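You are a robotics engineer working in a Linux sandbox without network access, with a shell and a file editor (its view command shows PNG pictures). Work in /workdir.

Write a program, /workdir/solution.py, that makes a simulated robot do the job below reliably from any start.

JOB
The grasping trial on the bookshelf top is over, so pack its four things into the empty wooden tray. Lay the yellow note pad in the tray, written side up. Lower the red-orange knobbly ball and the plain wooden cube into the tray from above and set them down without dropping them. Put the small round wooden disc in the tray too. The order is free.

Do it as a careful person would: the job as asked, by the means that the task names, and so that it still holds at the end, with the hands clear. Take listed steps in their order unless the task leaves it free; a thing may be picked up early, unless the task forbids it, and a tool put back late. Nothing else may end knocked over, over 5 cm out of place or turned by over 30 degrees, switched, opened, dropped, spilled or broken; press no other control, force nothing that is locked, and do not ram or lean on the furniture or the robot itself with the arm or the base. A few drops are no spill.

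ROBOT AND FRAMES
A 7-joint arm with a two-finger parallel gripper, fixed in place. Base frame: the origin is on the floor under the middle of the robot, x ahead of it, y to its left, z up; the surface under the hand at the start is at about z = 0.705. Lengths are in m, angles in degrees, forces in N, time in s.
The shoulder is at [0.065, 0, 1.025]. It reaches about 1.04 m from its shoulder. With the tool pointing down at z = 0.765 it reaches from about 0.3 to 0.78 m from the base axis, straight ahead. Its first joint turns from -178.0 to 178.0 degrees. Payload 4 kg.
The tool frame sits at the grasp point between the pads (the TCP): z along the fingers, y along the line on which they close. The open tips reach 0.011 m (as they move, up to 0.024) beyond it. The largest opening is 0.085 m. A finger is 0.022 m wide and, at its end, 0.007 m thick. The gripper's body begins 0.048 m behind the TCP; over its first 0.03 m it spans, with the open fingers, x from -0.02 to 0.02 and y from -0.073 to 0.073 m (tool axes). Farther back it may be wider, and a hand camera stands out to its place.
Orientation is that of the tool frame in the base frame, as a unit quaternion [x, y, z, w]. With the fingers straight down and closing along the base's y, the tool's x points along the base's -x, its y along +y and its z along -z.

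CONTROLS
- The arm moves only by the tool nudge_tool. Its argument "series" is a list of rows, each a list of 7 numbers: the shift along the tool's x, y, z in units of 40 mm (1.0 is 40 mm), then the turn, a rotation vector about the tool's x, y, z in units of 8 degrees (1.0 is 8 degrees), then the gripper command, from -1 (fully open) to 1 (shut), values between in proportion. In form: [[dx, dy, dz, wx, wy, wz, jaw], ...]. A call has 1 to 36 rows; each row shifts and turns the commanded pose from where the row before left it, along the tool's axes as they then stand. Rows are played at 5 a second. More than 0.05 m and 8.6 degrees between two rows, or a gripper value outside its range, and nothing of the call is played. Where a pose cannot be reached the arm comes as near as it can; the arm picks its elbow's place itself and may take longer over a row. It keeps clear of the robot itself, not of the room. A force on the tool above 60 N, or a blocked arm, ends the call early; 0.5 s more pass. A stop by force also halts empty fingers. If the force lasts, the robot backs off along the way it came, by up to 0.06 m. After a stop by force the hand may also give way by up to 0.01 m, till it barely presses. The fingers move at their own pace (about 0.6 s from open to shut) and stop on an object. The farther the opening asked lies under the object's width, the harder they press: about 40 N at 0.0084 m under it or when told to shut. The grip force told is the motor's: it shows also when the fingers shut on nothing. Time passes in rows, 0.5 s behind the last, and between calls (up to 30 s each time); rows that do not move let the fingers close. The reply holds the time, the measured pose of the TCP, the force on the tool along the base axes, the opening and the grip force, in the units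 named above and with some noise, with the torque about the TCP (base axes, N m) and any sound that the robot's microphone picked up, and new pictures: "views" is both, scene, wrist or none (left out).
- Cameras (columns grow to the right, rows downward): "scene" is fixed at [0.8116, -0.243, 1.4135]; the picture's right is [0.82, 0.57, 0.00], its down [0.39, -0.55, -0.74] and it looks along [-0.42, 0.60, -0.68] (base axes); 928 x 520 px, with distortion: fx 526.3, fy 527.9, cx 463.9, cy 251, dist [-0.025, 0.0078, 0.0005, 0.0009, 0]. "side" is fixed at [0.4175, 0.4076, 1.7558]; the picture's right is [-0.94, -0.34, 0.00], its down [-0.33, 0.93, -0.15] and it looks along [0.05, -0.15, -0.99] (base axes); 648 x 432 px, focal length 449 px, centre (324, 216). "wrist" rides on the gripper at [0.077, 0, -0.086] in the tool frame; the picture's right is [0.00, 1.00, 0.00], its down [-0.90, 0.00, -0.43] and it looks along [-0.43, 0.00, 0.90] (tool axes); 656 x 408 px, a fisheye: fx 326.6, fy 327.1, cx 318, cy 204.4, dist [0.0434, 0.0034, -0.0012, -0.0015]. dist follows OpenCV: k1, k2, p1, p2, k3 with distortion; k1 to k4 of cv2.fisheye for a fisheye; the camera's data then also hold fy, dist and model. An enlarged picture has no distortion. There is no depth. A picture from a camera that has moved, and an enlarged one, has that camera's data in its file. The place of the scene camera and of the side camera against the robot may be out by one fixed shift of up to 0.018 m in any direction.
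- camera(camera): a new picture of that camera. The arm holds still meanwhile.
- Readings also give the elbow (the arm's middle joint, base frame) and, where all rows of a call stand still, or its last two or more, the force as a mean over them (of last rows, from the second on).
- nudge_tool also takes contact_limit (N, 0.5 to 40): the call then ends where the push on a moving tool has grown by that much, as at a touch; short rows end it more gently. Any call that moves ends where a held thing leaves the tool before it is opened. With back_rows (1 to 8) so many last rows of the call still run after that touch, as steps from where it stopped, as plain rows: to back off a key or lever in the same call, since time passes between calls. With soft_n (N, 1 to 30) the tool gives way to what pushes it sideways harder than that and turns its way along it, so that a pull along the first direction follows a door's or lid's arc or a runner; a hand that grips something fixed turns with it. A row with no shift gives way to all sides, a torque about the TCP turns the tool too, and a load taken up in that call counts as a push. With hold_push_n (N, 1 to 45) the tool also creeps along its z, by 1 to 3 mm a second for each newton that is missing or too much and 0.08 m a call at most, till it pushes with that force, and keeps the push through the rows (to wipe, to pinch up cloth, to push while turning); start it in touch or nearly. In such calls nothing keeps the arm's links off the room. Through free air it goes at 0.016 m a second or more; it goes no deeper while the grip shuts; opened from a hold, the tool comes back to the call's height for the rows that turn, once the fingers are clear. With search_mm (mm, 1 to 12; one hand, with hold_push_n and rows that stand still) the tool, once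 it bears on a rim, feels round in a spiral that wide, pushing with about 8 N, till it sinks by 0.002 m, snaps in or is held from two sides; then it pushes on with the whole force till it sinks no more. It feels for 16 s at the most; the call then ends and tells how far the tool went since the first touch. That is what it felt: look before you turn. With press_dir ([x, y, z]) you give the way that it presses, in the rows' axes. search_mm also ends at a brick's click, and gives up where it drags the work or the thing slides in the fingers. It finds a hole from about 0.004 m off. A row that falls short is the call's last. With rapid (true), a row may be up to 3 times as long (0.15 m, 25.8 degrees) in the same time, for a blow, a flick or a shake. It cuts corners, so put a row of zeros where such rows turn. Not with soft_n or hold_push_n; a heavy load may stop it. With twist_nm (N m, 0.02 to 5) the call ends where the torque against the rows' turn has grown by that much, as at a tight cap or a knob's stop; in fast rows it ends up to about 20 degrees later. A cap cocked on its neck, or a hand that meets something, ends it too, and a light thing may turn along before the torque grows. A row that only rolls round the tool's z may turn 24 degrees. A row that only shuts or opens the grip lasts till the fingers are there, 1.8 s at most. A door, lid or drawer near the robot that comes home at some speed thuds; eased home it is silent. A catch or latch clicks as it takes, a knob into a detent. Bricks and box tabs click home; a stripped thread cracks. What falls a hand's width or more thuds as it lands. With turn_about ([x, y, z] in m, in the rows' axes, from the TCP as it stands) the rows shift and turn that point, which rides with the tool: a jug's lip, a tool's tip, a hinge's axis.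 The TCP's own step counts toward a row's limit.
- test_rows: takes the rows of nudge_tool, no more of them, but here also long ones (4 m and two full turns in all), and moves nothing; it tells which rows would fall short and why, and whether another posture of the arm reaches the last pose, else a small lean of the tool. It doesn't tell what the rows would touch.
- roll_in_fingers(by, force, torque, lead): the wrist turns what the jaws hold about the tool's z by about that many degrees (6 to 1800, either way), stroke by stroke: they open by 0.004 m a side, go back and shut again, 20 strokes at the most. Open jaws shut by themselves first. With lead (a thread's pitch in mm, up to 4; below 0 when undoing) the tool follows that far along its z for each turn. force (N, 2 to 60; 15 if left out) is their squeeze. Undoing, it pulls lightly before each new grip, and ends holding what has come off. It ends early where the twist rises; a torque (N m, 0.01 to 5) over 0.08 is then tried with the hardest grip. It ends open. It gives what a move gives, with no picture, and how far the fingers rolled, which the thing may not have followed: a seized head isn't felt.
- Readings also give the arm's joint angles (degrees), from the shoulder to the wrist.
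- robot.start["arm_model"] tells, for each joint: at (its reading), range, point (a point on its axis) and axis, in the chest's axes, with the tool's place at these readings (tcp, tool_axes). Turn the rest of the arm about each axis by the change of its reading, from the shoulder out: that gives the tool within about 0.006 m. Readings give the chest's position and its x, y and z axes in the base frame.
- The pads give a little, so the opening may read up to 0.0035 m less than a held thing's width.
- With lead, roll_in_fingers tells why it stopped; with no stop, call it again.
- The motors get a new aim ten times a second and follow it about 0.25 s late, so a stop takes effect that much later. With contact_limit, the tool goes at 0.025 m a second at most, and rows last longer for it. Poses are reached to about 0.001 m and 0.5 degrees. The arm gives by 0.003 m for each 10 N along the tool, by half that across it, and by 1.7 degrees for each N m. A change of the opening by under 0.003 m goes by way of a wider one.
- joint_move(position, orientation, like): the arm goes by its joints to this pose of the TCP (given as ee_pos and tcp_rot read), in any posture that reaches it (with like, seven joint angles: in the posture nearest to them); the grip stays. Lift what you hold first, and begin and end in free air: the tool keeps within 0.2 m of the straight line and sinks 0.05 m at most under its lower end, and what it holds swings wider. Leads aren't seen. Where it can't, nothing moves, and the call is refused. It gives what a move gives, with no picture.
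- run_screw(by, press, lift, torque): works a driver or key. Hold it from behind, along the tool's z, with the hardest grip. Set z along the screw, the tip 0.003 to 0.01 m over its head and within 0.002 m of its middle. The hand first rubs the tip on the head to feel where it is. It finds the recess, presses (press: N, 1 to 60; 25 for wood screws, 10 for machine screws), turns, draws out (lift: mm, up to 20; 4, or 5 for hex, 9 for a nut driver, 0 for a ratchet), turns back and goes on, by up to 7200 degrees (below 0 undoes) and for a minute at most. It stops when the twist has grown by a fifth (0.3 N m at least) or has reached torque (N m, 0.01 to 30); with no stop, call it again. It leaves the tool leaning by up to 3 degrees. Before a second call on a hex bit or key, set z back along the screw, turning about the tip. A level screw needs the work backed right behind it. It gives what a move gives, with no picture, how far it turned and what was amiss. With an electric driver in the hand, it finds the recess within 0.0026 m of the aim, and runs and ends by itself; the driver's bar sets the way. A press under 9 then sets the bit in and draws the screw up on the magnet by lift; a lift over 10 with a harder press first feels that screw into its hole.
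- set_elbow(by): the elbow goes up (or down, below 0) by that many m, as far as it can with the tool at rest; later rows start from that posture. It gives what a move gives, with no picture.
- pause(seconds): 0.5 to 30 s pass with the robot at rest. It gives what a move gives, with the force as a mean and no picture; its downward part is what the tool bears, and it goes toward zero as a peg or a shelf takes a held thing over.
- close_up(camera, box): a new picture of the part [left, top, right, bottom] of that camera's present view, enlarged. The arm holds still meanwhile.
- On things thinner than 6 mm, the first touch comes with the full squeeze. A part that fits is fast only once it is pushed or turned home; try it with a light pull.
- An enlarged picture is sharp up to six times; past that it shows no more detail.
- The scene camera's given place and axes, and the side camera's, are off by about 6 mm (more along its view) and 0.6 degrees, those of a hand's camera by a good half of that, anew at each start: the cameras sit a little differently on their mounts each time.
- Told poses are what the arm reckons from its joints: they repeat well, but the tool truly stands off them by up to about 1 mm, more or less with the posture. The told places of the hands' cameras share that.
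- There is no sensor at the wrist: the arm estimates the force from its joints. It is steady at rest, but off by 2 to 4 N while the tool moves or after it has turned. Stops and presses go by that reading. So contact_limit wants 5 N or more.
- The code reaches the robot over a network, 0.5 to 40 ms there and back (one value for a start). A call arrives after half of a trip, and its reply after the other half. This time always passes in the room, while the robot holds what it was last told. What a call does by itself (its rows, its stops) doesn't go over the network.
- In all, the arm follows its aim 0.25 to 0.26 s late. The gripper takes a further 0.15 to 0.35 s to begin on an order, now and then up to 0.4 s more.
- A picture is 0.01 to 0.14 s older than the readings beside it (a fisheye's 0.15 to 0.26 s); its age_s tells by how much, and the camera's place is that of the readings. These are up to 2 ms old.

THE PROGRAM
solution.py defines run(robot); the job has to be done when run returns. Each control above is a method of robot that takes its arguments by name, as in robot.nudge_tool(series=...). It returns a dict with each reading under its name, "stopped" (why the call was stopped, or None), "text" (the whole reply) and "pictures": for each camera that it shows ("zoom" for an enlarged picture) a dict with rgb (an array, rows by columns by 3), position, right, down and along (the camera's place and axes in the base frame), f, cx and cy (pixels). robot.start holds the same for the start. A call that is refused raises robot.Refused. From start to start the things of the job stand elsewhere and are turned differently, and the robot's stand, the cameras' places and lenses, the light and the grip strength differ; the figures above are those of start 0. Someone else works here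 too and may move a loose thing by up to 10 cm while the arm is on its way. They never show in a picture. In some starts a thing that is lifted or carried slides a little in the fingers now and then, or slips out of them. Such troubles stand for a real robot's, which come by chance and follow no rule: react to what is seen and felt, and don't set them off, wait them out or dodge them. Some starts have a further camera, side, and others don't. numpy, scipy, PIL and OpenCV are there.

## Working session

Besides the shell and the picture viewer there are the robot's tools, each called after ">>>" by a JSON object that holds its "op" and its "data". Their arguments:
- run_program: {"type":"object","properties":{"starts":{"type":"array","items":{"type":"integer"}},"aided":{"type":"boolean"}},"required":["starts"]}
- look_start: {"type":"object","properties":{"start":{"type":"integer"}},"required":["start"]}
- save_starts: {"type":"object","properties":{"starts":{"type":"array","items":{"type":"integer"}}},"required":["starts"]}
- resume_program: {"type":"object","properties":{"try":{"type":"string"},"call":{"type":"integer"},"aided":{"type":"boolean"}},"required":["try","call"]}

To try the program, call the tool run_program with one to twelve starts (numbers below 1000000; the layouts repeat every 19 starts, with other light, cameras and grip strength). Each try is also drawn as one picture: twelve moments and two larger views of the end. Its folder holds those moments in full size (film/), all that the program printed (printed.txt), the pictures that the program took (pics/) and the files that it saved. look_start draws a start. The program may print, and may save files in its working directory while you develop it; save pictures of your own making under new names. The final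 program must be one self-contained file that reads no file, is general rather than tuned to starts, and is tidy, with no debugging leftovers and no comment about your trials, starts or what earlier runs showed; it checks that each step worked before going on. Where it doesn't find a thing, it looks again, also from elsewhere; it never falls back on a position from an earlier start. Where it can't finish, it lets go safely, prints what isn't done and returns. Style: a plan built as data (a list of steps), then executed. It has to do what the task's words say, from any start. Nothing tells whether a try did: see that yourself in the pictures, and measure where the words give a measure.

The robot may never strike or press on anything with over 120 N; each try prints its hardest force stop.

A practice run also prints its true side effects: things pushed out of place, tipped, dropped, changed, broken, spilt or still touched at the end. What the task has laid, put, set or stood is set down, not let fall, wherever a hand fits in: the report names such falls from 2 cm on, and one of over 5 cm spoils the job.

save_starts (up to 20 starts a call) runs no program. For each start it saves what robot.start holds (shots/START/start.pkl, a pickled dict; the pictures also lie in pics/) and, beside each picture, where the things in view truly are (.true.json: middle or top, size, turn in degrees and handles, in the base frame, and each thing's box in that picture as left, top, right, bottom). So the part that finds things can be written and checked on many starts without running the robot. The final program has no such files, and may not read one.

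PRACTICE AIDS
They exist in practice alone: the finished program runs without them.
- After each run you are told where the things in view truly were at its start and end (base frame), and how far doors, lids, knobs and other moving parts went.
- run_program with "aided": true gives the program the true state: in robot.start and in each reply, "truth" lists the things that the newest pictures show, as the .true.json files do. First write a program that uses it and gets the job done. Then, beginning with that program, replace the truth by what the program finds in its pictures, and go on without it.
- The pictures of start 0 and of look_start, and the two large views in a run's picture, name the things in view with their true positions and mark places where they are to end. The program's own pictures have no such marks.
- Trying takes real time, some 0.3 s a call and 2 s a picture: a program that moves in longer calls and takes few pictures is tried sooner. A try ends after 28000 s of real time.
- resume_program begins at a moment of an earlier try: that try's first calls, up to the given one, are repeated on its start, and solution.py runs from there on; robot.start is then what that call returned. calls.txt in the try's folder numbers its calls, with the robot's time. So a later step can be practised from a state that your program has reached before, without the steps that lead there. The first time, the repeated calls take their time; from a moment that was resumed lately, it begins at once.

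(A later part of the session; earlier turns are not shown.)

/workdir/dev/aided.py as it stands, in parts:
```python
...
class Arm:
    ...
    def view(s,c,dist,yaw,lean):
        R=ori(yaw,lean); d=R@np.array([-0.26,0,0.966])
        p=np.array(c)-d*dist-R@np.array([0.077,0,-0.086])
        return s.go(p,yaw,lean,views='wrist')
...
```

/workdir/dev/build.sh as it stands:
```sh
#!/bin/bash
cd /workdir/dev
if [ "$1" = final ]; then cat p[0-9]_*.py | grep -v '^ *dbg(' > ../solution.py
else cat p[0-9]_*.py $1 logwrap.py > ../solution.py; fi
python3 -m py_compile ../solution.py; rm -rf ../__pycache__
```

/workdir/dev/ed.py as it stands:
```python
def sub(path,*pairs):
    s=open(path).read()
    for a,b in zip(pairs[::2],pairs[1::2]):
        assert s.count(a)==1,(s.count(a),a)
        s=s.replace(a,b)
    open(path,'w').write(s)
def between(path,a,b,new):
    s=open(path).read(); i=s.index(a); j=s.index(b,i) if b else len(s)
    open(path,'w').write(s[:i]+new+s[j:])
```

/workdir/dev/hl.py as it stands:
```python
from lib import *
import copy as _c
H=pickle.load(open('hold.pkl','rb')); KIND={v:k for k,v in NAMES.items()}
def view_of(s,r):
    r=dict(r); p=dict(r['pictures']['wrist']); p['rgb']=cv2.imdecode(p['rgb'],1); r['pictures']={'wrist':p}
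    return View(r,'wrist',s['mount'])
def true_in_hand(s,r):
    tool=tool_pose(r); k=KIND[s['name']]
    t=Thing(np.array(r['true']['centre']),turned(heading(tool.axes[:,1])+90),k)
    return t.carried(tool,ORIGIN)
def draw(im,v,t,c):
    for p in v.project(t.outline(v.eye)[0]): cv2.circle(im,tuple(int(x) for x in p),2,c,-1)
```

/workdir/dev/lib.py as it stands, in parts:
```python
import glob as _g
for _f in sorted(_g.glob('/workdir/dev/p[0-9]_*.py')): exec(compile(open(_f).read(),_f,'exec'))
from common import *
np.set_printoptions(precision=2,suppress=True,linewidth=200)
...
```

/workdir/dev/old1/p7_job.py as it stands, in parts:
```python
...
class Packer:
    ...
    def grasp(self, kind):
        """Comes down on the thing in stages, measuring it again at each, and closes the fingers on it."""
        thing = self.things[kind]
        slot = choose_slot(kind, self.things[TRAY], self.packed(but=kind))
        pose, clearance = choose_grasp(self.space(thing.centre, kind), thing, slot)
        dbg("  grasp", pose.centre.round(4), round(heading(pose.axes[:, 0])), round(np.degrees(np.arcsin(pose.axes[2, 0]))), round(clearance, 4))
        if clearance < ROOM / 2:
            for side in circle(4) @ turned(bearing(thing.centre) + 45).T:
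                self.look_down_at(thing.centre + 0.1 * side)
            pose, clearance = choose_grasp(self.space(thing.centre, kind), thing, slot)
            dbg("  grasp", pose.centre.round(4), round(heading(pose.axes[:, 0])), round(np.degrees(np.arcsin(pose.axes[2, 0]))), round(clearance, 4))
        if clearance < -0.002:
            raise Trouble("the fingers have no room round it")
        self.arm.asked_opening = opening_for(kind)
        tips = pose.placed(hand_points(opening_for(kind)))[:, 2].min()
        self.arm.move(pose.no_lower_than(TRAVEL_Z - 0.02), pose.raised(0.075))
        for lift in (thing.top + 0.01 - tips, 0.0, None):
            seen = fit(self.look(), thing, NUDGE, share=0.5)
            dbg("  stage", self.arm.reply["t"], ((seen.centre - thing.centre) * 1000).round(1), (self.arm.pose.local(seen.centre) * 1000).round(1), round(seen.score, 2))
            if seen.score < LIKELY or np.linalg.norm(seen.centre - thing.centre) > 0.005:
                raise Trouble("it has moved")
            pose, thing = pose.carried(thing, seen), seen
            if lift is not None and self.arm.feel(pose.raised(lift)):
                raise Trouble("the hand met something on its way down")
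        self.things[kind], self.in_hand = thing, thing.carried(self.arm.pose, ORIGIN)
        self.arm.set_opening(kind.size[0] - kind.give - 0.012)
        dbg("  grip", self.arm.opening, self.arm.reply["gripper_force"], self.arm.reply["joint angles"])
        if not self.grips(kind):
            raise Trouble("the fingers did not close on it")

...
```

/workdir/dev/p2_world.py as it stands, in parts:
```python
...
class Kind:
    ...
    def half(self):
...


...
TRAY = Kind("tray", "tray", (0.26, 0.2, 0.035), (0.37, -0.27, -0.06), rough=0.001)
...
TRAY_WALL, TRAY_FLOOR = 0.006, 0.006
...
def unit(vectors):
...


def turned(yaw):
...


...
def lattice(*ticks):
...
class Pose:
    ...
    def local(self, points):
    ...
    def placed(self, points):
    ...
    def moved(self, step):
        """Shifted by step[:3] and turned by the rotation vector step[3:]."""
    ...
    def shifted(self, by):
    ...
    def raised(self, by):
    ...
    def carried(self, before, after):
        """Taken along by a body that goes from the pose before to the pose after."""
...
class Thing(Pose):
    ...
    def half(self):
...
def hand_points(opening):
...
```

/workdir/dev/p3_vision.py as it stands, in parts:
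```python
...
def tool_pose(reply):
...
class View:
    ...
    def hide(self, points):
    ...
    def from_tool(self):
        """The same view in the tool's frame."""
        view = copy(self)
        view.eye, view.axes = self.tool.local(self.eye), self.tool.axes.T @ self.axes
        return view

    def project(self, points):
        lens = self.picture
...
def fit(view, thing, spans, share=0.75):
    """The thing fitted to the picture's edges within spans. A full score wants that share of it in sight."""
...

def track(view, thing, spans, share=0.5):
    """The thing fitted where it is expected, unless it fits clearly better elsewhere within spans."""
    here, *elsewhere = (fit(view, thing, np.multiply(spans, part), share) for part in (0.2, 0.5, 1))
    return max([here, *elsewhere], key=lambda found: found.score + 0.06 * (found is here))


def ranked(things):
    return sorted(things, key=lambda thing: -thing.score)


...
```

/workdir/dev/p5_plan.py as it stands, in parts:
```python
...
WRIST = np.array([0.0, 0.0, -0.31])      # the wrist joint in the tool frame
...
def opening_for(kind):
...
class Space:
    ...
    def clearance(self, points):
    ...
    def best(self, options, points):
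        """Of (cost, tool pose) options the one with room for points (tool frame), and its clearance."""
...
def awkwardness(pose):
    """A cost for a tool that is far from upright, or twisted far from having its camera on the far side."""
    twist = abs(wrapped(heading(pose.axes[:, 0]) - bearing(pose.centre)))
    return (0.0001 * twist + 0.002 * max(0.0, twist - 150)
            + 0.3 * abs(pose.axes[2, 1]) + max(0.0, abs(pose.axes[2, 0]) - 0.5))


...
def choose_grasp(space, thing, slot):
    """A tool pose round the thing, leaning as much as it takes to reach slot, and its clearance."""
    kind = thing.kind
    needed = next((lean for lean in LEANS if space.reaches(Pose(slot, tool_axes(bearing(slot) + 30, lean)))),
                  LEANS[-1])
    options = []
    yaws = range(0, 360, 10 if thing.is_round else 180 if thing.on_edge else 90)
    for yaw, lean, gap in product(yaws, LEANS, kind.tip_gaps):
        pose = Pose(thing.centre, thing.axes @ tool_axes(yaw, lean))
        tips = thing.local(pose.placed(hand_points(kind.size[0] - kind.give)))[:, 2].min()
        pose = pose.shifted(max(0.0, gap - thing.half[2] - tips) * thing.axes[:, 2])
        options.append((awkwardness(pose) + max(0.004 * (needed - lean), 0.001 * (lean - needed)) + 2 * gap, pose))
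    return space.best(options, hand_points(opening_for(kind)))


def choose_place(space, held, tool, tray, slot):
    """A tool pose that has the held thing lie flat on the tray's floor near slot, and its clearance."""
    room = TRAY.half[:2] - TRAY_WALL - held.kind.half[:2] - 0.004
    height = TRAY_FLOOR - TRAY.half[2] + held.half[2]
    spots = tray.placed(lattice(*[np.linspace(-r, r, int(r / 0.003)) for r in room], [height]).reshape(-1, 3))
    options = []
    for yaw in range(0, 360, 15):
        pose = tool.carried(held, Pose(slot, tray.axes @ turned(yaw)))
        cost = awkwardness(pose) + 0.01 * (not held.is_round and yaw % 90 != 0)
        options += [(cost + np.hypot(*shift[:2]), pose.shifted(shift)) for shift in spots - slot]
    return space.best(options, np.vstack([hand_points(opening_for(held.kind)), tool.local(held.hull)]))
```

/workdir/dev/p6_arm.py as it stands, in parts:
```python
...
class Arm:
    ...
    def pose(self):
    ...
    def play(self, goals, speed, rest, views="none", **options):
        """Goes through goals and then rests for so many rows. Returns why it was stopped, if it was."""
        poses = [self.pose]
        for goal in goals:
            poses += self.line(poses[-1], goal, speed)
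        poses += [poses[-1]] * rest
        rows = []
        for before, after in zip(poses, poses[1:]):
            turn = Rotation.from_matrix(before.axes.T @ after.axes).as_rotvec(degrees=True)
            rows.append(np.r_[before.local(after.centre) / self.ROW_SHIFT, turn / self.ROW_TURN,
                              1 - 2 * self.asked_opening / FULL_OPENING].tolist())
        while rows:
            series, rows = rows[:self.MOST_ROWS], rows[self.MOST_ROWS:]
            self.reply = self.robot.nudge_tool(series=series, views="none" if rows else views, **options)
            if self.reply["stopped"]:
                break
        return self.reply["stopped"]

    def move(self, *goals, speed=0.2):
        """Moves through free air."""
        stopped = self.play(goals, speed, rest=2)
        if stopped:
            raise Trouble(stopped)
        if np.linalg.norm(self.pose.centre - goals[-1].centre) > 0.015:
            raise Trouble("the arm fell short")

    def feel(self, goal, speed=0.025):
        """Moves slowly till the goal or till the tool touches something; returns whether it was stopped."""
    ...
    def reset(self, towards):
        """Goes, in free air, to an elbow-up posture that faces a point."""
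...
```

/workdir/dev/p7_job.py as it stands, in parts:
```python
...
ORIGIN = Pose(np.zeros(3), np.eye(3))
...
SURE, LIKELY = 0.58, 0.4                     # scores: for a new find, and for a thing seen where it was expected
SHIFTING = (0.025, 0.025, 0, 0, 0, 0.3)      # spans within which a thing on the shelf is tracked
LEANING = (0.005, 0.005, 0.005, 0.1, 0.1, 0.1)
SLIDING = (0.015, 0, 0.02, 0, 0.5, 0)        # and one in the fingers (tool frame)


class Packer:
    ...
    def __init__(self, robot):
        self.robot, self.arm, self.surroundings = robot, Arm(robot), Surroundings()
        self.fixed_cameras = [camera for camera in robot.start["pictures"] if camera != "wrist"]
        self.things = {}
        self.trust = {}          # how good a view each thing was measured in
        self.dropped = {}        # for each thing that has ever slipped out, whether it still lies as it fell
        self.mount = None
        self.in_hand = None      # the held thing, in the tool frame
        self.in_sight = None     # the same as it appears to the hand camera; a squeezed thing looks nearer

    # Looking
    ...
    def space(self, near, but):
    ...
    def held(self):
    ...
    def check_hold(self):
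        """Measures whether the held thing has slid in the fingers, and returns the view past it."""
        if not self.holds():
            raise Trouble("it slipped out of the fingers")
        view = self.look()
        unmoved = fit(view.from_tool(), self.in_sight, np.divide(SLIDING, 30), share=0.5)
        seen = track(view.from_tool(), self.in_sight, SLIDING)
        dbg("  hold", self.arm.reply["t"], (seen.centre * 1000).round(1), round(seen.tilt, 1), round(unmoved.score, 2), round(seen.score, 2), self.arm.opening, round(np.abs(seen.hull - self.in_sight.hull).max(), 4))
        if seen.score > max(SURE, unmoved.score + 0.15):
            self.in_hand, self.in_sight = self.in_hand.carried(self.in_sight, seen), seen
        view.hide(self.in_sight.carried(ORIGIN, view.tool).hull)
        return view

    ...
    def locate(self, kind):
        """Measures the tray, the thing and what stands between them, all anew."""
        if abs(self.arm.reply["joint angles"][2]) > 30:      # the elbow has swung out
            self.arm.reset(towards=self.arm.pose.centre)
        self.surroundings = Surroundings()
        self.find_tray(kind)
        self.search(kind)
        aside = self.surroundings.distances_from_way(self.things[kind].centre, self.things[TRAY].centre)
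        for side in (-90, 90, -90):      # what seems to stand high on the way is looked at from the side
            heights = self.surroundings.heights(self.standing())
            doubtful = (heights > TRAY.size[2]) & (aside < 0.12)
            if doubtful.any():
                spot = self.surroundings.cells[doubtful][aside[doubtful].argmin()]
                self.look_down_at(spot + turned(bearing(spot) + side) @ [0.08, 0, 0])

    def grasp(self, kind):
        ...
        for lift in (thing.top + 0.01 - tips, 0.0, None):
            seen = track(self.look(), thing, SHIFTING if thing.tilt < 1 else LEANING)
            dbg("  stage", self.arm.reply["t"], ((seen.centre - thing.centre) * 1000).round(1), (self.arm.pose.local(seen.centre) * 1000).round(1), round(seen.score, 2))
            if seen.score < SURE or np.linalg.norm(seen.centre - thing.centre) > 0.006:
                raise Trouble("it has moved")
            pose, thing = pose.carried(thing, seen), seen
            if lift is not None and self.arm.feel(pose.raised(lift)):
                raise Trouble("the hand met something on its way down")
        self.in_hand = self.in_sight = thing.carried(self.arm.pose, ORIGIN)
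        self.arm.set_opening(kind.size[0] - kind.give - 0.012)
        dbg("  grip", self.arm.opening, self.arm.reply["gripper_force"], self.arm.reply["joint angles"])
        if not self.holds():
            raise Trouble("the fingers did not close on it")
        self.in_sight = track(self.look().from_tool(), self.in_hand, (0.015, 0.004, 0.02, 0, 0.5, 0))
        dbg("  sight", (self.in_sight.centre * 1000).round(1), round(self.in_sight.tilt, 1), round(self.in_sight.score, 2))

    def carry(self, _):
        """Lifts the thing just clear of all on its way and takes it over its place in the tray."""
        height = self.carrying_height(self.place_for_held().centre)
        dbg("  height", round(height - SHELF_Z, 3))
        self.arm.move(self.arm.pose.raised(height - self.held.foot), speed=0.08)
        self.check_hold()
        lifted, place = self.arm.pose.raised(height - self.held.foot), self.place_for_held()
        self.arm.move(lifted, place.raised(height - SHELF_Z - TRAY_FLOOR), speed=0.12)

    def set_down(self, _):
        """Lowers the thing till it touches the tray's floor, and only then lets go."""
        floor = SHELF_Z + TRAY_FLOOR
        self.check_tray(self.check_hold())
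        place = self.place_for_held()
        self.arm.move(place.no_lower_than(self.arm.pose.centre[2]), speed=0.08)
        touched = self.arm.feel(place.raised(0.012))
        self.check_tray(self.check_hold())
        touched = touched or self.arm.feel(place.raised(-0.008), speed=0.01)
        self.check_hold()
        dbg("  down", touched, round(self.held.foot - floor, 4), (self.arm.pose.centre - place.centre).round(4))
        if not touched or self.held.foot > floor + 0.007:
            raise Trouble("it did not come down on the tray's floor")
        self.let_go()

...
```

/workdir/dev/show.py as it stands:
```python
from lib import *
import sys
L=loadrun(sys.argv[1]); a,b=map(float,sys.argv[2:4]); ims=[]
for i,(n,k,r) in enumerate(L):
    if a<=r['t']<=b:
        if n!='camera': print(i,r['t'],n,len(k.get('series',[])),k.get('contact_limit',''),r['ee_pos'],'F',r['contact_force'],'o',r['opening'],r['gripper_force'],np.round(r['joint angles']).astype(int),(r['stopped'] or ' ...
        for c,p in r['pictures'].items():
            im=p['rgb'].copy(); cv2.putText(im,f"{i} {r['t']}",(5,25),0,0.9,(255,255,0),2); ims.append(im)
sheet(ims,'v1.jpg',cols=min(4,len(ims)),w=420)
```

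```bash
cd /workdir/dev; python3 - <<'EOF'
from ed import *
sub('p3_vision.py','''def ranked(things):''','''def track_in_hand(view, thing):
    """A held thing (tool frame) fitted where it was, unless it fits clearly better at another hold of the fingers."""
    bulge = 0.6 * thing.kind.give * unit(view.eye - thing.centre)      # what is squeezed looks nearer
    found = fit(view, thing.shifted(bulge), (0.003, 0, 0.003, 0, 0.08, 0), share=0.5)
    if found.score < 0.8:
        holds = [thing.moved(np.array([x - thing.centre[0], 0, z - thing.centre[2], 0, pitch, 0])).shifted(bulge)
                 for x, z, pitch in product((-0.016, 0, 0.016), (0.005, 0.018, 0.031), (-0.35, 0, 0.35))]
        other = ranked(fit(view, hold, (0.01, 0, 0.01, 0, 0.22, 0), share=0.5) for hold in holds)[0]
        if other.score > max(0.65, found.score + 0.2):
            found = other
    return found.shifted(-bulge) if found.score > 0.5 else thing


def ranked(things):''',
'''def track(view, thing, spans, share=0.5):''','def track(view, thing, spans):','np.multiply(spans, part), share) for','np.multiply(spans, part), share=0.5) for')
between('p7_job.py','        unmoved = fit(view.from_tool()','        return view\n\n    def check_tray','''        self.in_hand = track_in_hand(view.from_tool(), self.in_hand)
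        dbg("  hold", self.arm.reply["t"], (self.in_hand.centre * 1000).round(1), round(self.in_hand.tilt, 1), round(self.in_hand.score, 2), self.arm.opening)
        view.hide(self.held.hull)
''')
between('p7_job.py','        self.in_sight = track(','\n    def carry(','')
sub('p7_job.py','''        self.in_sight = None     # the same as it appears to the hand camera; a squeezed thing looks nearer
''','','self.in_hand = self.in_sight = thing','self.in_hand = thing',
'''LEANING = (0.005, 0.005, 0.005, 0.1, 0.1, 0.1)
SLIDING = (0.015, 0, 0.02, 0, 0.5, 0)        # and one in the fingers (tool frame)
''','''LEANING = (0.005,) * 3 + (0.1,) * 3          # and one that is propped up
''','spans within which a thing on the shelf is tracked','spans within which a thing that lies flat is tracked',
'''        touched = touched or self.arm.feel(place.raised(-0.008), speed=0.01)
        self.check_hold()
''','''        touched = touched or self.arm.feel(self.arm.pose.raised(floor - 0.01 - self.held.foot), speed=0.01)
''','if not touched or self.held.foot > floor + 0.007:','if not (touched and self.holds() and self.held.foot < floor + 0.012):')
sub('p6_arm.py','if np.linalg.norm(self.pose.centre - goals[-1].centre) > 0.015:','if np.linalg.norm(self.pose.placed(WRIST / 3) - goals[-1].placed(WRIST / 3)) > 0.015:')
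EOF
grep -n in_sight p*.py; cat > t_h4.py <<'EOF'
from hl import *
from multiprocessing import Pool
def work(i):
    s=H[i]; hand=first=true_in_hand(s,s['shots'][0]); rows=[]
    for j,r in enumerate(s['shots'][1:4]):
        hand=track_in_hand(view_of(s,r).from_tool(),hand); w=hand.carried(ORIGIN,tool_pose(r))
        tf=r['true']['foot_top_z'][0] if 'foot_top_z' in r['true'] else r['true']['centre'][2]-hand.half[2]
        rows.append((i,j+1,s['name'],(w.foot-tf)*1000,w.tilt-(r['true'].get('tilt') or 0),np.linalg.norm(w.centre-r['true']['centre'])*1000))
    return rows
if __name__=='__main__':
    cv2.setNumThreads(1)
    R=sum(Pool(2).map(work,range(len(H))),[])
    for name in ('note pad','wooden disc','wooden cube','knobbly ball'):
        Q=np.array([r[3:] for r in R if r[2]==name]); print(name,*[np.percentile(Q[:,k],[0,5,50,95,100]).round(1) for k in range(3)],[r[:2] for r in R if r[2]==name and r[5]>6])
EOF
OMP_NUM_THREADS=1 OPENBLAS_NUM_THREADS=1 python3 t_h4.py
```

```text
note pad [-3.4 -2.2 -0.8  0.5  1. ] [-1.2 -0.2  0.6  1.8  2.6] [0.1 0.3 1.  1.9 2.7] []
wooden disc [-3.6 -2.3 -0.8  1.4 13.2] [-179.7 -179.3    0.2    0.8    2.4] [ 0.3  0.5  1.3  3.7 13.4] [(166, 1), (166, 2)]
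wooden cube [-2.7 -1.6 -0.6  0.2 15.2] [-89.9 -89.7   0.2   1.4  18.8] [ 0.2  0.5  1.2  2.3 33.2] [(175, 3)]
knobbly ball [-2.6 -1.4  0.2  2.3  3.9] [0.  0.  0.2 0.6 0.7] [0.4 0.7 1.4 2.5 3.9] []
```

```bash
cd /workdir/dev; sed -i 's/self.held.foot < floor + 0.012)/self.held.foot < floor + 0.015)/' p7_job.py; ./build.sh inj_slide.py
```

```text
(no output)
```

>>> {"op": "run_program", "data": {"starts": [207,209,210,211,213,214], "aided": true}}

```text
start 207: the program ran to its end; ended at 199 s after 129 calls; force stops 0; side effects: none; picture: runs/015_start207/film.png
truly, at the start (base frame, m): note pad middle [0.539, 0.047, 0.71], turned 124.0 degrees; block tray top [0.396, 0.551, 0.71], turned -45.0 degrees; knobbly ball middle [0.207, 0.46, 0.736]; wooden cube middle [0.165, 0.398, 0.73], turned -121.0 degrees; wooden disc middle [0.391, 0.248, 0.716], turned -92.0 degrees; block tray middle [0.396, 0.551, 0.722], turned -45.0 degrees; axis sketch middle [0.445, 0.159, 0.705], its own corners [[0.359, 0.172, 0.705], [0.46, 0.073, 0.705], [0.532, 0.146, 0.705], [0.43, 0.245, 0.705]], 100% lying open; barrel plug middle [0.608, 0.101, 0.71], turned -94.0 degrees; adapter lead middle [0.612, 0.172, 0.71]; power adapter middle [0.625, 0.296, 0.716], turned -19.0 degrees; book middle [0.444, 0.227, 0.608], turned -40.0 degrees; supply power button middle [0.71, 0.144, 0.726], slid to -0.0 (shut 0.0, open 0.002); joystick middle [0.694, -0.075, 0.793], turned to -0.0 degrees (shut -20.0, open 20.0); power supply box middle [0.73, 0.221, 0.731], turned -33.0 degrees; book middle [0.448, 0.228, 0.588], turned -40.0 degrees; controller power button middle [0.721, -0.003, 0.751], slid to -0.0 (shut 0.0, open 0.002)
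truly, at the end (base frame, m): note pad middle [0.404, 0.481, 0.716], turned 135.0 degrees; block tray top [0.396, 0.551, 0.71], turned -45.0 degrees; knobbly ball middle [0.383, 0.62, 0.742]; wooden cube middle [0.469, 0.546, 0.736], turned -135.0 degrees; wooden disc middle [0.324, 0.561, 0.722], turned -61.0 degrees; block tray middle [0.396, 0.551, 0.722], turned -45.0 degrees; book middle [0.246, 0.426, 0.633], turned -45.0 degrees; square peg middle [0.095, 0.569, 0.742], turned -55.0 degrees; book middle [0.249, 0.428, 0.6], turned -45.0 degrees; book middle [0.241, 0.424, 0.573], turned -45.0 degrees; book middle [0.244, 0.425, 0.556], turned -45.0 degrees; power adapter middle [0.625, 0.296, 0.716], turned -19.0 degrees; book middle [0.238, 0.42, 0.533], turned -46.0 degrees; square peg middle [0.018, 0.605, 0.742], turned -25.0 degrees; axis sketch middle [0.445, 0.159, 0.705], its own corners [[0.359, 0.172, 0.705], [0.46, 0.073, 0.705], [0.532, 0.146, 0.705], [0.43, 0.245, 0.705]], 100% lying open; book middle [0.444, 0.227, 0.608], turned -40.0 degrees
truly, parts that move: supply power button slides from 0 (shut) to 2 (open) mm: -0 at the start, -0 to -0 on the way, -0 at the end; joystick turns from -20 (shut) to 20 (open) degrees: -0 at the start, -0 to -0 on the way, -0 at the end; controller power button slides from 0 (shut) to 2 (open) mm: -0 at the start, -0 to -0 on the way, -0 at the end; controller auto button slides from 0 (shut) to 2 (open) mm: -0 at the start, -0 to -0 on the way, -0 at the end; controller zero button slides from 0 (shut) to 2 (open) mm: -0 at the start, -0 to -0 on the way, -0 at the end
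All four things are in the tray.
cpu 31.3

start 209: the program ran to its end; ended at 227 s after 141 calls; force stops 0; side effects: none; picture: runs/015_start209/film.png
truly, at the start (base frame, m): note pad middle [0.63, 0.093, 0.71], turned -91.0 degrees; block tray top [0.489, 0.6, 0.71], turned 49.0 degrees; knobbly ball middle [0.313, 0.495, 0.736]; wooden cube middle [0.383, 0.431, 0.73], turned 90.0 degrees; wooden disc middle [0.592, 0.272, 0.716], turned -93.0 degrees; block tray middle [0.489, 0.6, 0.722], turned 49.0 degrees; axis sketch middle [0.551, 0.195, 0.705], its own corners [[0.465, 0.207, 0.705], [0.566, 0.109, 0.705], [0.638, 0.182, 0.705], [0.536, 0.281, 0.705]], 100% lying open
truly, at the end (base frame, m): note pad middle [0.485, 0.537, 0.716], turned 49.0 degrees; block tray top [0.489, 0.6, 0.71], turned 49.0 degrees; knobbly ball middle [0.515, 0.666, 0.742]; wooden cube middle [0.559, 0.622, 0.736], turned 49.0 degrees; wooden disc middle [0.423, 0.583, 0.722], turned -28.0 degrees; block tray middle [0.489, 0.6, 0.722], turned 49.0 degrees; power adapter middle [0.731, 0.331, 0.716], turned -19.0 degrees; axis sketch middle [0.551, 0.195, 0.705], its own corners [[0.465, 0.207, 0.705], [0.566, 0.109, 0.705], [0.638, 0.182, 0.705], [0.536, 0.281, 0.705]], 100% lying open; square peg middle [0.054, 0.563, 0.742], turned -55.0 degrees; board marker middle [0.573, 0.754, 1.217], turned 45.0 degrees; marker cap middle [0.707, 0.602, 1.217], turned 45.0 degrees; marker cap middle [0.531, 0.795, 1.217], turned 45.0 degrees; board marker middle [0.704, 0.64, 1.217], turned -135.0 degrees; book middle [0.539, 0.258, 0.568], turned -50.0 degrees; power adapter cord middle [0.762, 0.549, 0.584]
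truly, parts that move: joystick turns from -20 (shut) to 20 (open) degrees: -0 at the start, -0 to -0 on the way, -0 at the end; controller power button slides from 0 (shut) to 2 (open) mm: -0 at the start, -0 to -0 on the way, -0 at the end; controller auto button slides from 0 (shut) to 2 (open) mm: -0 at the start, -0 to -0 on the way, -0 at the end; controller zero button slides from 0 (shut) to 2 (open) mm: -0 at the start, -0 to -0 on the way, -0 at the end; supply power button slides from 0 (shut) to 2 (open) mm: -0 at the start, -0 to -0 on the way, -0 at the end
set_ cube 152 wn on the tray's floor; All four things are in the tray.
cpu 36.9

start 210: the program ran to its end; ended at 197 s after 125 calls; force stops 0; side effects: none; picture: runs/015_start210/film.png
truly, at the start (base frame, m): note pad middle [0.556, 0.011, 0.71], turned 84.0 degrees; block tray top [0.403, 0.562, 0.71], turned -157.0 degrees; knobbly ball middle [0.242, 0.425, 0.736]; wooden cube middle [0.431, 0.252, 0.73], turned -168.0 degrees; wooden disc middle [0.539, 0.362, 0.716], turned -125.0 degrees; block tray middle [0.403, 0.562, 0.722], turned -157.0 degrees; axis sketch middle [0.481, 0.124, 0.705], its own corners [[0.394, 0.137, 0.705], [0.496, 0.038, 0.705], [0.567, 0.111, 0.705], [0.466, 0.21, 0.705]], 100% lying open; power adapter middle [0.661, 0.261, 0.716], turned -19.0 degrees; adapter lead middle [0.647, 0.137, 0.71]; barrel plug middle [0.643, 0.066, 0.71], turned -94.0 degrees; book middle [0.468, 0.187, 0.568], turned -50.0 degrees; book middle [0.448, 0.193, 0.548], turned -45.0 degrees; marker cap middle [0.637, 0.532, 1.217], turned 45.0 degrees; power supply box middle [0.765, 0.186, 0.731], turned -33.0 degrees; board marker middle [0.678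, 0.49, 1.217], turned 45.0 degrees; book middle [0.452, 0.193, 0.532], turned -46.0 degrees
truly, at the end (base frame, m): note pad middle [0.371, 0.508, 0.716], turned -157.0 degrees; block tray top [0.403, 0.562, 0.71], turned -157.0 degrees; knobbly ball middle [0.441, 0.627, 0.742]; wooden cube middle [0.473, 0.543, 0.736], turned -158.0 degrees; wooden disc middle [0.336, 0.579, 0.722], turned -72.0 degrees; block tray middle [0.403, 0.562, 0.722], turned -157.0 degrees; square peg middle [0.124, 0.541, 0.742], turned -55.0 degrees; square peg middle [0.046, 0.576, 0.742], turned -25.0 degrees; board marker middle [0.502, 0.683, 1.217], turned 45.0 degrees; marker cap middle [0.46, 0.725, 1.217], turned 45.0 degrees; board marker middle [0.633, 0.569, 1.217], turned -135.0 degrees; marker cap middle [0.637, 0.532, 1.217], turned 45.0 degrees; power adapter middle [0.661, 0.261, 0.716], turned -19.0 degrees; book middle [0.271, 0.381, 0.505], turned -44.0 degrees; marker cap middle [0.669, 0.533, 1.217], turned -135.0 degrees; book middle [0.273, 0.383, 0.484], turned -45.0 degrees
truly, parts that move: joystick turns from -20 (shut) to 20 (open) degrees: -0 at the start, -0 to -0 on the way, -0 at the end; controller power button slides from 0 (shut) to 2 (open) mm: -0 at the start, -0 to -0 on the way, -0 at the end; controller auto button slides from 0 (shut) to 2 (open) mm: -0 at the start, -0 to -0 on the way, -0 at the end; controller zero button slides from 0 (shut) to 2 (open) mm: -0 at the start, -0 to -0 on the way, -0 at the end; supply power button slides from 0 (shut) to 2 (open) mm: -0 at the start, -0 to -0 on the way, -0 at the end
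All four things are in the tray.
cpu 30.6

start 211: the program ran to its end; ended at 200 s after 127 calls; force stops 0; side effects: none; picture: runs/015_start211/film.png
truly, at the start (base frame, m): note pad middle [0.677, -0.008, 0.71], turned -128.0 degrees; block tray top [0.466, 0.551, 0.71], turned -45.0 degrees; knobbly ball middle [0.277, 0.46, 0.736]; wooden cube middle [0.414, 0.23, 0.73], turned -45.0 degrees; wooden disc middle [0.498, 0.322, 0.716], turned 122.0 degrees; block tray middle [0.466, 0.551, 0.722], turned -45.0 degrees; axis sketch middle [0.516, 0.159, 0.705], its own corners [[0.43, 0.172, 0.705], [0.531, 0.073, 0.705], [0.602, 0.147, 0.705], [0.501, 0.245, 0.705]], 100% lying open
truly, at the end (base frame, m): note pad middle [0.473, 0.479, 0.716], turned -135.0 degrees; block tray top [0.466, 0.551, 0.71], turned -45.0 degrees; knobbly ball middle [0.453, 0.62, 0.742]; wooden cube middle [0.539, 0.542, 0.736], turned -46.0 degrees; wooden disc middle [0.394, 0.56, 0.722], turned 92.0 degrees; block tray middle [0.466, 0.551, 0.722], turned -45.0 degrees; power adapter middle [0.696, 0.296, 0.716], turned -19.0 degrees; square peg middle [0.077, 0.586, 0.742], turned -55.0 degrees; axis sketch middle [0.516, 0.159, 0.705], its own corners [[0.43, 0.172, 0.705], [0.531, 0.073, 0.705], [0.602, 0.147, 0.705], [0.501, 0.245, 0.705]], 100% lying open; board marker middle [0.537, 0.719, 1.217], turned 45.0 degrees; marker cap middle [0.672, 0.567, 1.217], turned 45.0 degrees; board marker middle [0.668, 0.604, 1.217], turned -135.0 degrees; power adapter cord middle [0.727, 0.513, 0.584]; marker cap middle [0.705, 0.568, 1.217], turned -135.0 degrees; board marker middle [0.714, 0.525, 1.217], turned 45.0 degrees; power adapter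 plug middle [0.721, 0.605, 0.56], turned -45.0 degrees
truly, parts that move: joystick turns from -20 (shut) to 20 (open) degrees: -0 at the start, -0 to -0 on the way, -0 at the end; controller power button slides from 0 (shut) to 2 (open) mm: -0 at the start, -0 to -0 on the way, -0 at the end; controller auto button slides from 0 (shut) to 2 (open) mm: -0 at the start, -0 to -0 on the way, -0 at the end; controller zero button slides from 0 (shut) to 2 (open) mm: -0 at the start, -0 to -0 on the way, -0 at the end; supply power button slides from 0 (shut) to 2 (open) mm: -0 at the start, -0 to -0 on the way, -0 at the end
All four things are in the tray.
cpu 30.6

start 213: the program ran to its end; ended at 211 s after 133 calls; force stops 0; side effects: none; picture: runs/015_start213/film.png
truly, at the start (base frame, m): note pad middle [0.593, 0.081, 0.71], turned 135.0 degrees; block tray top [0.427, 0.61, 0.71], turned 54.0 degrees; knobbly ball middle [0.242, 0.495, 0.736]; wooden cube middle [0.336, 0.409, 0.73], turned 155.0 degrees; wooden disc middle [0.583, 0.451, 0.716], turned -163.0 degrees; block tray middle [0.427, 0.61, 0.722], turned 54.0 degrees; axis sketch middle [0.481, 0.194, 0.705], its own corners [[0.394, 0.207, 0.705], [0.496, 0.108, 0.705], [0.567, 0.182, 0.705], [0.466, 0.28, 0.705]], 100% lying open; joystick middle [0.73, -0.039, 0.793], turned to -0.0 degrees (shut -20.0, open 20.0); barrel plug middle [0.643, 0.136, 0.71], turned -94.0 degrees; controller power button middle [0.757, 0.032, 0.751], slid to -0.0 (shut 0.0, open 0.002); adapter lead middle [0.647, 0.207, 0.71]; controller auto button middle [0.773, 0.021, 0.751], slid to -0.0 (shut 0.0, open 0.002); joystick controller middle [0.753, -0.007, 0.734], turned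 -36.0 degrees; controller zero button middle [0.789, 0.009, 0.751], slid to -0.0 (shut 0.0, open 0.002)
truly, at the end (base frame, m): note pad middle [0.431, 0.537, 0.716], turned 53.0 degrees; block tray top [0.427, 0.61, 0.71], turned 54.0 degrees; knobbly ball middle [0.423, 0.687, 0.742]; wooden cube middle [0.481, 0.618, 0.736], turned 143.0 degrees; wooden disc middle [0.364, 0.588, 0.722], turned -140.0 degrees; block tray middle [0.427, 0.61, 0.722], turned 54.0 degrees; power adapter middle [0.661, 0.331, 0.716], turned -19.0 degrees; board marker middle [0.502, 0.754, 1.217], turned 45.0 degrees; axis sketch middle [0.481, 0.194, 0.705], its own corners [[0.394, 0.207, 0.705], [0.496, 0.108, 0.705], [0.567, 0.182, 0.705], [0.466, 0.28, 0.705]], 100% lying open; marker cap middle [0.637, 0.602, 1.217], turned 45.0 degrees; board marker middle [0.633, 0.64, 1.217], turned -135.0 degrees; marker cap middle [0.461, 0.795, 1.217], turned 45.0 degrees; power adapter cord middle [0.691, 0.548, 0.584]; marker cap middle [0.669, 0.603, 1.217], turned -135.0 degrees; board marker middle [0.678, 0.56, 1.217], turned 45.0 degrees; power adapter plug middle [0.686, 0.64, 0.56], turned -45.0 degrees
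truly, parts that move: joystick turns from -20 (shut) to 20 (open) degrees: -0 at the start, -0 to -0 on the way, -0 at the end; controller power button slides from 0 (shut) to 2 (open) mm: -0 at the start, -0 to -0 on the way, -0 at the end; controller auto button slides from 0 (shut) to 2 (open) mm: -0 at the start, -0 to -0 on the way, -0 at the end; controller zero button slides from 0 (shut) to 2 (open) mm: -0 at the start, -0 to -0 on the way, -0 at the end; supply power button slides from 0 (shut) to 2 (open) mm: -0 at the start, -0 to -0 on the way, -0 at the end
All four things are in the tray.
cpu 36.4

start 214: the program ran to its end; ended at 273 s after 164 calls; force stops 0; side effects: none; picture: runs/015_start214/film.png
truly, at the start (base frame, m): note pad middle [0.549, 0.099, 0.71], turned -43.0 degrees; block tray top [0.425, 0.6, 0.71], turned 145.0 degrees; knobbly ball middle [0.242, 0.495, 0.736]; wooden cube middle [0.174, 0.464, 0.73], turned -100.0 degrees; wooden disc middle [0.387, 0.309, 0.716], turned 16.0 degrees; block tray middle [0.425, 0.6, 0.722], turned 145.0 degrees; book middle [0.282, 0.461, 0.633], turned -44.0 degrees; axis sketch middle [0.481, 0.195, 0.705], its own corners [[0.394, 0.207, 0.705], [0.496, 0.109, 0.705], [0.567, 0.182, 0.705], [0.466, 0.281, 0.705]], 100% lying open; book middle [0.284, 0.464, 0.6], turned -45.0 degrees; book middle [0.276, 0.459, 0.573], turned -45.0 degrees
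truly, at the end (base frame, m): note pad middle [0.445, 0.539, 0.716], turned -36.0 degrees; block tray top [0.425, 0.6, 0.71], turned 145.0 degrees; knobbly ball middle [0.402, 0.665, 0.742]; wooden cube middle [0.498, 0.605, 0.736], turned 146.0 degrees; wooden disc middle [0.359, 0.602, 0.722], turned -35.0 degrees; block tray middle [0.425, 0.6, 0.722], turned 145.0 degrees; book middle [0.282, 0.461, 0.633], turned -44.0 degrees; book middle [0.284, 0.464, 0.6], turned -45.0 degrees; book middle [0.276, 0.459, 0.573], turned -45.0 degrees; book middle [0.279, 0.46, 0.556], turned -44.0 degrees; book middle [0.273, 0.455, 0.533], turned -45.0 degrees; power adapter middle [0.661, 0.331, 0.716], turned -19.0 degrees; axis sketch middle [0.481, 0.195, 0.705], its own corners [[0.394, 0.207, 0.705], [0.496, 0.109, 0.705], [0.567, 0.182, 0.705], [0.466, 0.281, 0.705]], 100% lying open; book middle [0.479, 0.263, 0.608], turned -40.0 degrees; book middle [0.271, 0.452, 0.505], turned -44.0 degrees; square peg middle [0.04, 0.695, 0.742], turned -55.0 degrees
truly, parts that move: joystick turns from -20 (shut) to 20 (open) degrees: -0 at the start, -0 to -0 on the way, -0 at the end; controller power button slides from 0 (shut) to 2 (open) mm: -0 at the start, -0 to -0 on the way, -0 at the end; controller auto button slides from 0 (shut) to 2 (open) mm: -0 at the start, -0 to -0 on the way, -0 at the end; supply power button slides from 0 (shut) to 2 (open) mm: -0 at the start, -0 to -0 on the way, -0 at the end; controller zero button slides from 0 (shut) to 2 (open) mm: -0 at the start, -0 to -0 on the way, -0 at the end
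set_ cube 153 the arm fell short; conf cube 180 the arm fell short; All four things are in the tray.
cpu 43.6
```

```bash
cd /workdir/dev; awk '/grasp wooden cube/{f=1} f' ../runs/015_start214/dbg.txt | head -42 | grep -v -E 'look|stage|  tray' | cut -c1-130; python3 show.py ../runs/015_start214 138 190 | sed 's/nudge_tool//; s/F \[[^]]*\]//' | cut -c1-130
```

```text
grasp wooden cube 119.5
  grasp [0.1741 0.4648 0.7609] -10 12 0.0162
  grip 0.05 34.0 [100.5, 47.2, 26.2, 100.6, -11.5, 36.4, -82.5]
carry wooden cube 131.6
  place [0.4989 0.6036 0.767 ] [0.4959 0.6019 0.7225] 55 0.0209
  height 0.082
INJECTED SLIDE wooden cube 138.5 0.007 0.0054 -17
  hold 140.2 [-3.9 -0.4 36.9] 4.2 0.85 0.05
  place [0.4298 0.6217 0.7726] [0.4959 0.6019 0.7225] -95 0.0106
set_down wooden cube 146.7
  hold 146.7 [-4.6 -0.4 37.2] 6.0 0.7 0.05
  place [0.4872 0.5951 0.7725] [0.4959 0.6019 0.7225] -155 0.0056
TROUBLE the arm fell short
find_tray wooden cube 153.2
  hold 156.9 [-4.9 -0.4 37.4] 5.4 0.73 0.05
carry wooden cube 156.9
  place [0.4915 0.5905 0.7728] [0.4992 0.6069 0.7225] -110 0.0075
  height 0.055
  hold 161.0 [-4.5 -0.4 37.3] 5.9 0.72 0.05
  place [0.4915 0.5905 0.7727] [0.4992 0.6069 0.7225] -110 0.0075
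set_down wooden cube 168.7
  hold 168.7 [-4.6 -0.4 37.3] 6.2 0.78 0.05
  place [0.4916 0.5982 0.7725] [0.4992 0.6069 0.7225] -140 0.0143
  hold 173.4 [-4.9 -0.4 37.1] 6.0 0.81 0.05
  down True -0.0008 [-0.0008  0.0001 -0.0007]
confirm wooden cube 179.4
TROUBLE the arm fell short
free_hand wooden cube 180.7
locate wooden cube 181.8
grasp wooden cube 196.8
  grasp [0.4971 0.6038 0.7419] 41 12 0.0196
84 138.5  6  [0.1811, 0.4625, 0.7953]  o 0.05 34.1 [ 80  41  12  99 -19  43 -66] 
85 140.2  6  [0.174, 0.465, 0.8435]  o 0.05 34.0 [100  38  26  97  -5  48 -86] 
87 146.7  16  [0.4294, 0.6224, 0.849]  o 0.05 34.0 [  65   69   34   28  -34   84 -145] 
89 151.4  36  [0.4408, 0.6146, 0.8484]  o 0.05 33.6 [ 57  78  34   2 -38 100 -84] 
90 153.2  4  [0.4382, 0.6135, 0.8485]  o 0.05 34.2 [ 57  78  38   2 -42 101 -76] 
91 156.9  16  [0.3929, 0.5406, 0.8788]  o 0.05 33.7 [ 78  43  34  86 -38  41  29] 
93 161.0  6  [0.3925, 0.5398, 0.8297]  o 0.05 33.9 [ 76  47  31  88 -42  35  33] 
95 168.7  28  [0.4917, 0.5913, 0.8224]  o 0.05 34.0 [  65   73   60   32  -59   84 -148] 
97 171.3  6  [0.4904, 0.5976, 0.8225]  o 0.05 34.0 [  68   78   80   30  -76   90 -175] 
98 173.4  10 6 [0.491, 0.5984, 0.7899]  o 0.05 33.7 [  70   82   86   34  -83   88 -175] 
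100 176.7  16 6 [0.4908, 0.5983, 0.7718]  o 0.05 33.5 [  71   83   85   35  -83   86 -175] stopped in row 13: the force on the too
101 178.2  3  [0.4908, 0.5983, 0.7718]  o 0.0652 0.1 [  71   83   85   35  -83   86 -175] 
102 179.4  5  [0.4894, 0.5983, 0.8096]  o 0.0652 0.0 [  70   82   95   33  -90   92 -176] 
103 180.7  33  [0.4887, 0.5981, 0.827]  o 0.0853 0.1 [  70   81   94   33  -89   93 -176] 
104 181.8  3  [0.4886, 0.5982, 0.8269]  o 0.0853 0.3 [  70   81   94   33  -89   93 -176] 
105 182.7  4  [0.4872, 0.5978, 0.8414]  o 0.0853 0.1 [  70   80   94   32  -89   94 -176] 
```

```bash
cd /workdir/dev; python3 - <<'EOF'
from ed import *
between('p5_plan.py','def choose_place',None,'''def choose_place(space, held, tool, tray, slot):
    """A tool pose that has the held thing on the tray's floor near slot, flat if it can be, and its clearance."""
    room = TRAY.half[:2] - TRAY_WALL - held.kind.half[:2] - 0.004
    ticks = [np.linspace(-half, half, int(half / 0.003)) for half in room]
    spots = tray.placed(lattice(*ticks, [TRAY_FLOOR - TRAY.half[2]]).reshape(-1, 3))
    detours, options = np.linalg.norm((spots - slot)[:, :2], axis=1), []
    for yaw, tilt in product(range(0, 360, 15), (0, 8, 16)):
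        pose = tool.carried(held, Pose(slot, tray.axes @ turned(yaw)))
        pose = pose.moved(np.r_[0, 0, 0, np.radians(tilt) * pose.axes[:, 1]])
        thing = held.carried(tool, pose)
        centres = pose.centre + spots - [*thing.centre[:2], thing.foot]
        costs = detours + awkwardness(pose) + 0.005 * tilt + 0.01 * (not held.is_round and yaw % 90 != 0)
        options += [(cost, Pose(centre, pose.axes)) for cost, centre in zip(costs, centres)]
    return space.best(options, np.vstack([hand_points(opening_for(held.kind)), tool.local(held.hull)]))
''')
sub('p5_plan.py','twist - 150','twist - 120','+ 2 * gap','+ 4 * gap')
sub('p7_job.py','''        if abs(self.arm.reply["joint angles"][2]) > 30:      # the elbow has swung out
            self.arm.reset(towards=self.arm.pose.centre)
''','','''        self.trust = {}
        return''','''        if abs(self.arm.reply["joint angles"][2]) > 40:      # the elbow has swung out
            self.arm.reset(towards=self.arm.pose.centre)
        self.trust = {}
        return''')
EOF
./build.sh inj_drop.py
```

```text
(no output)
```

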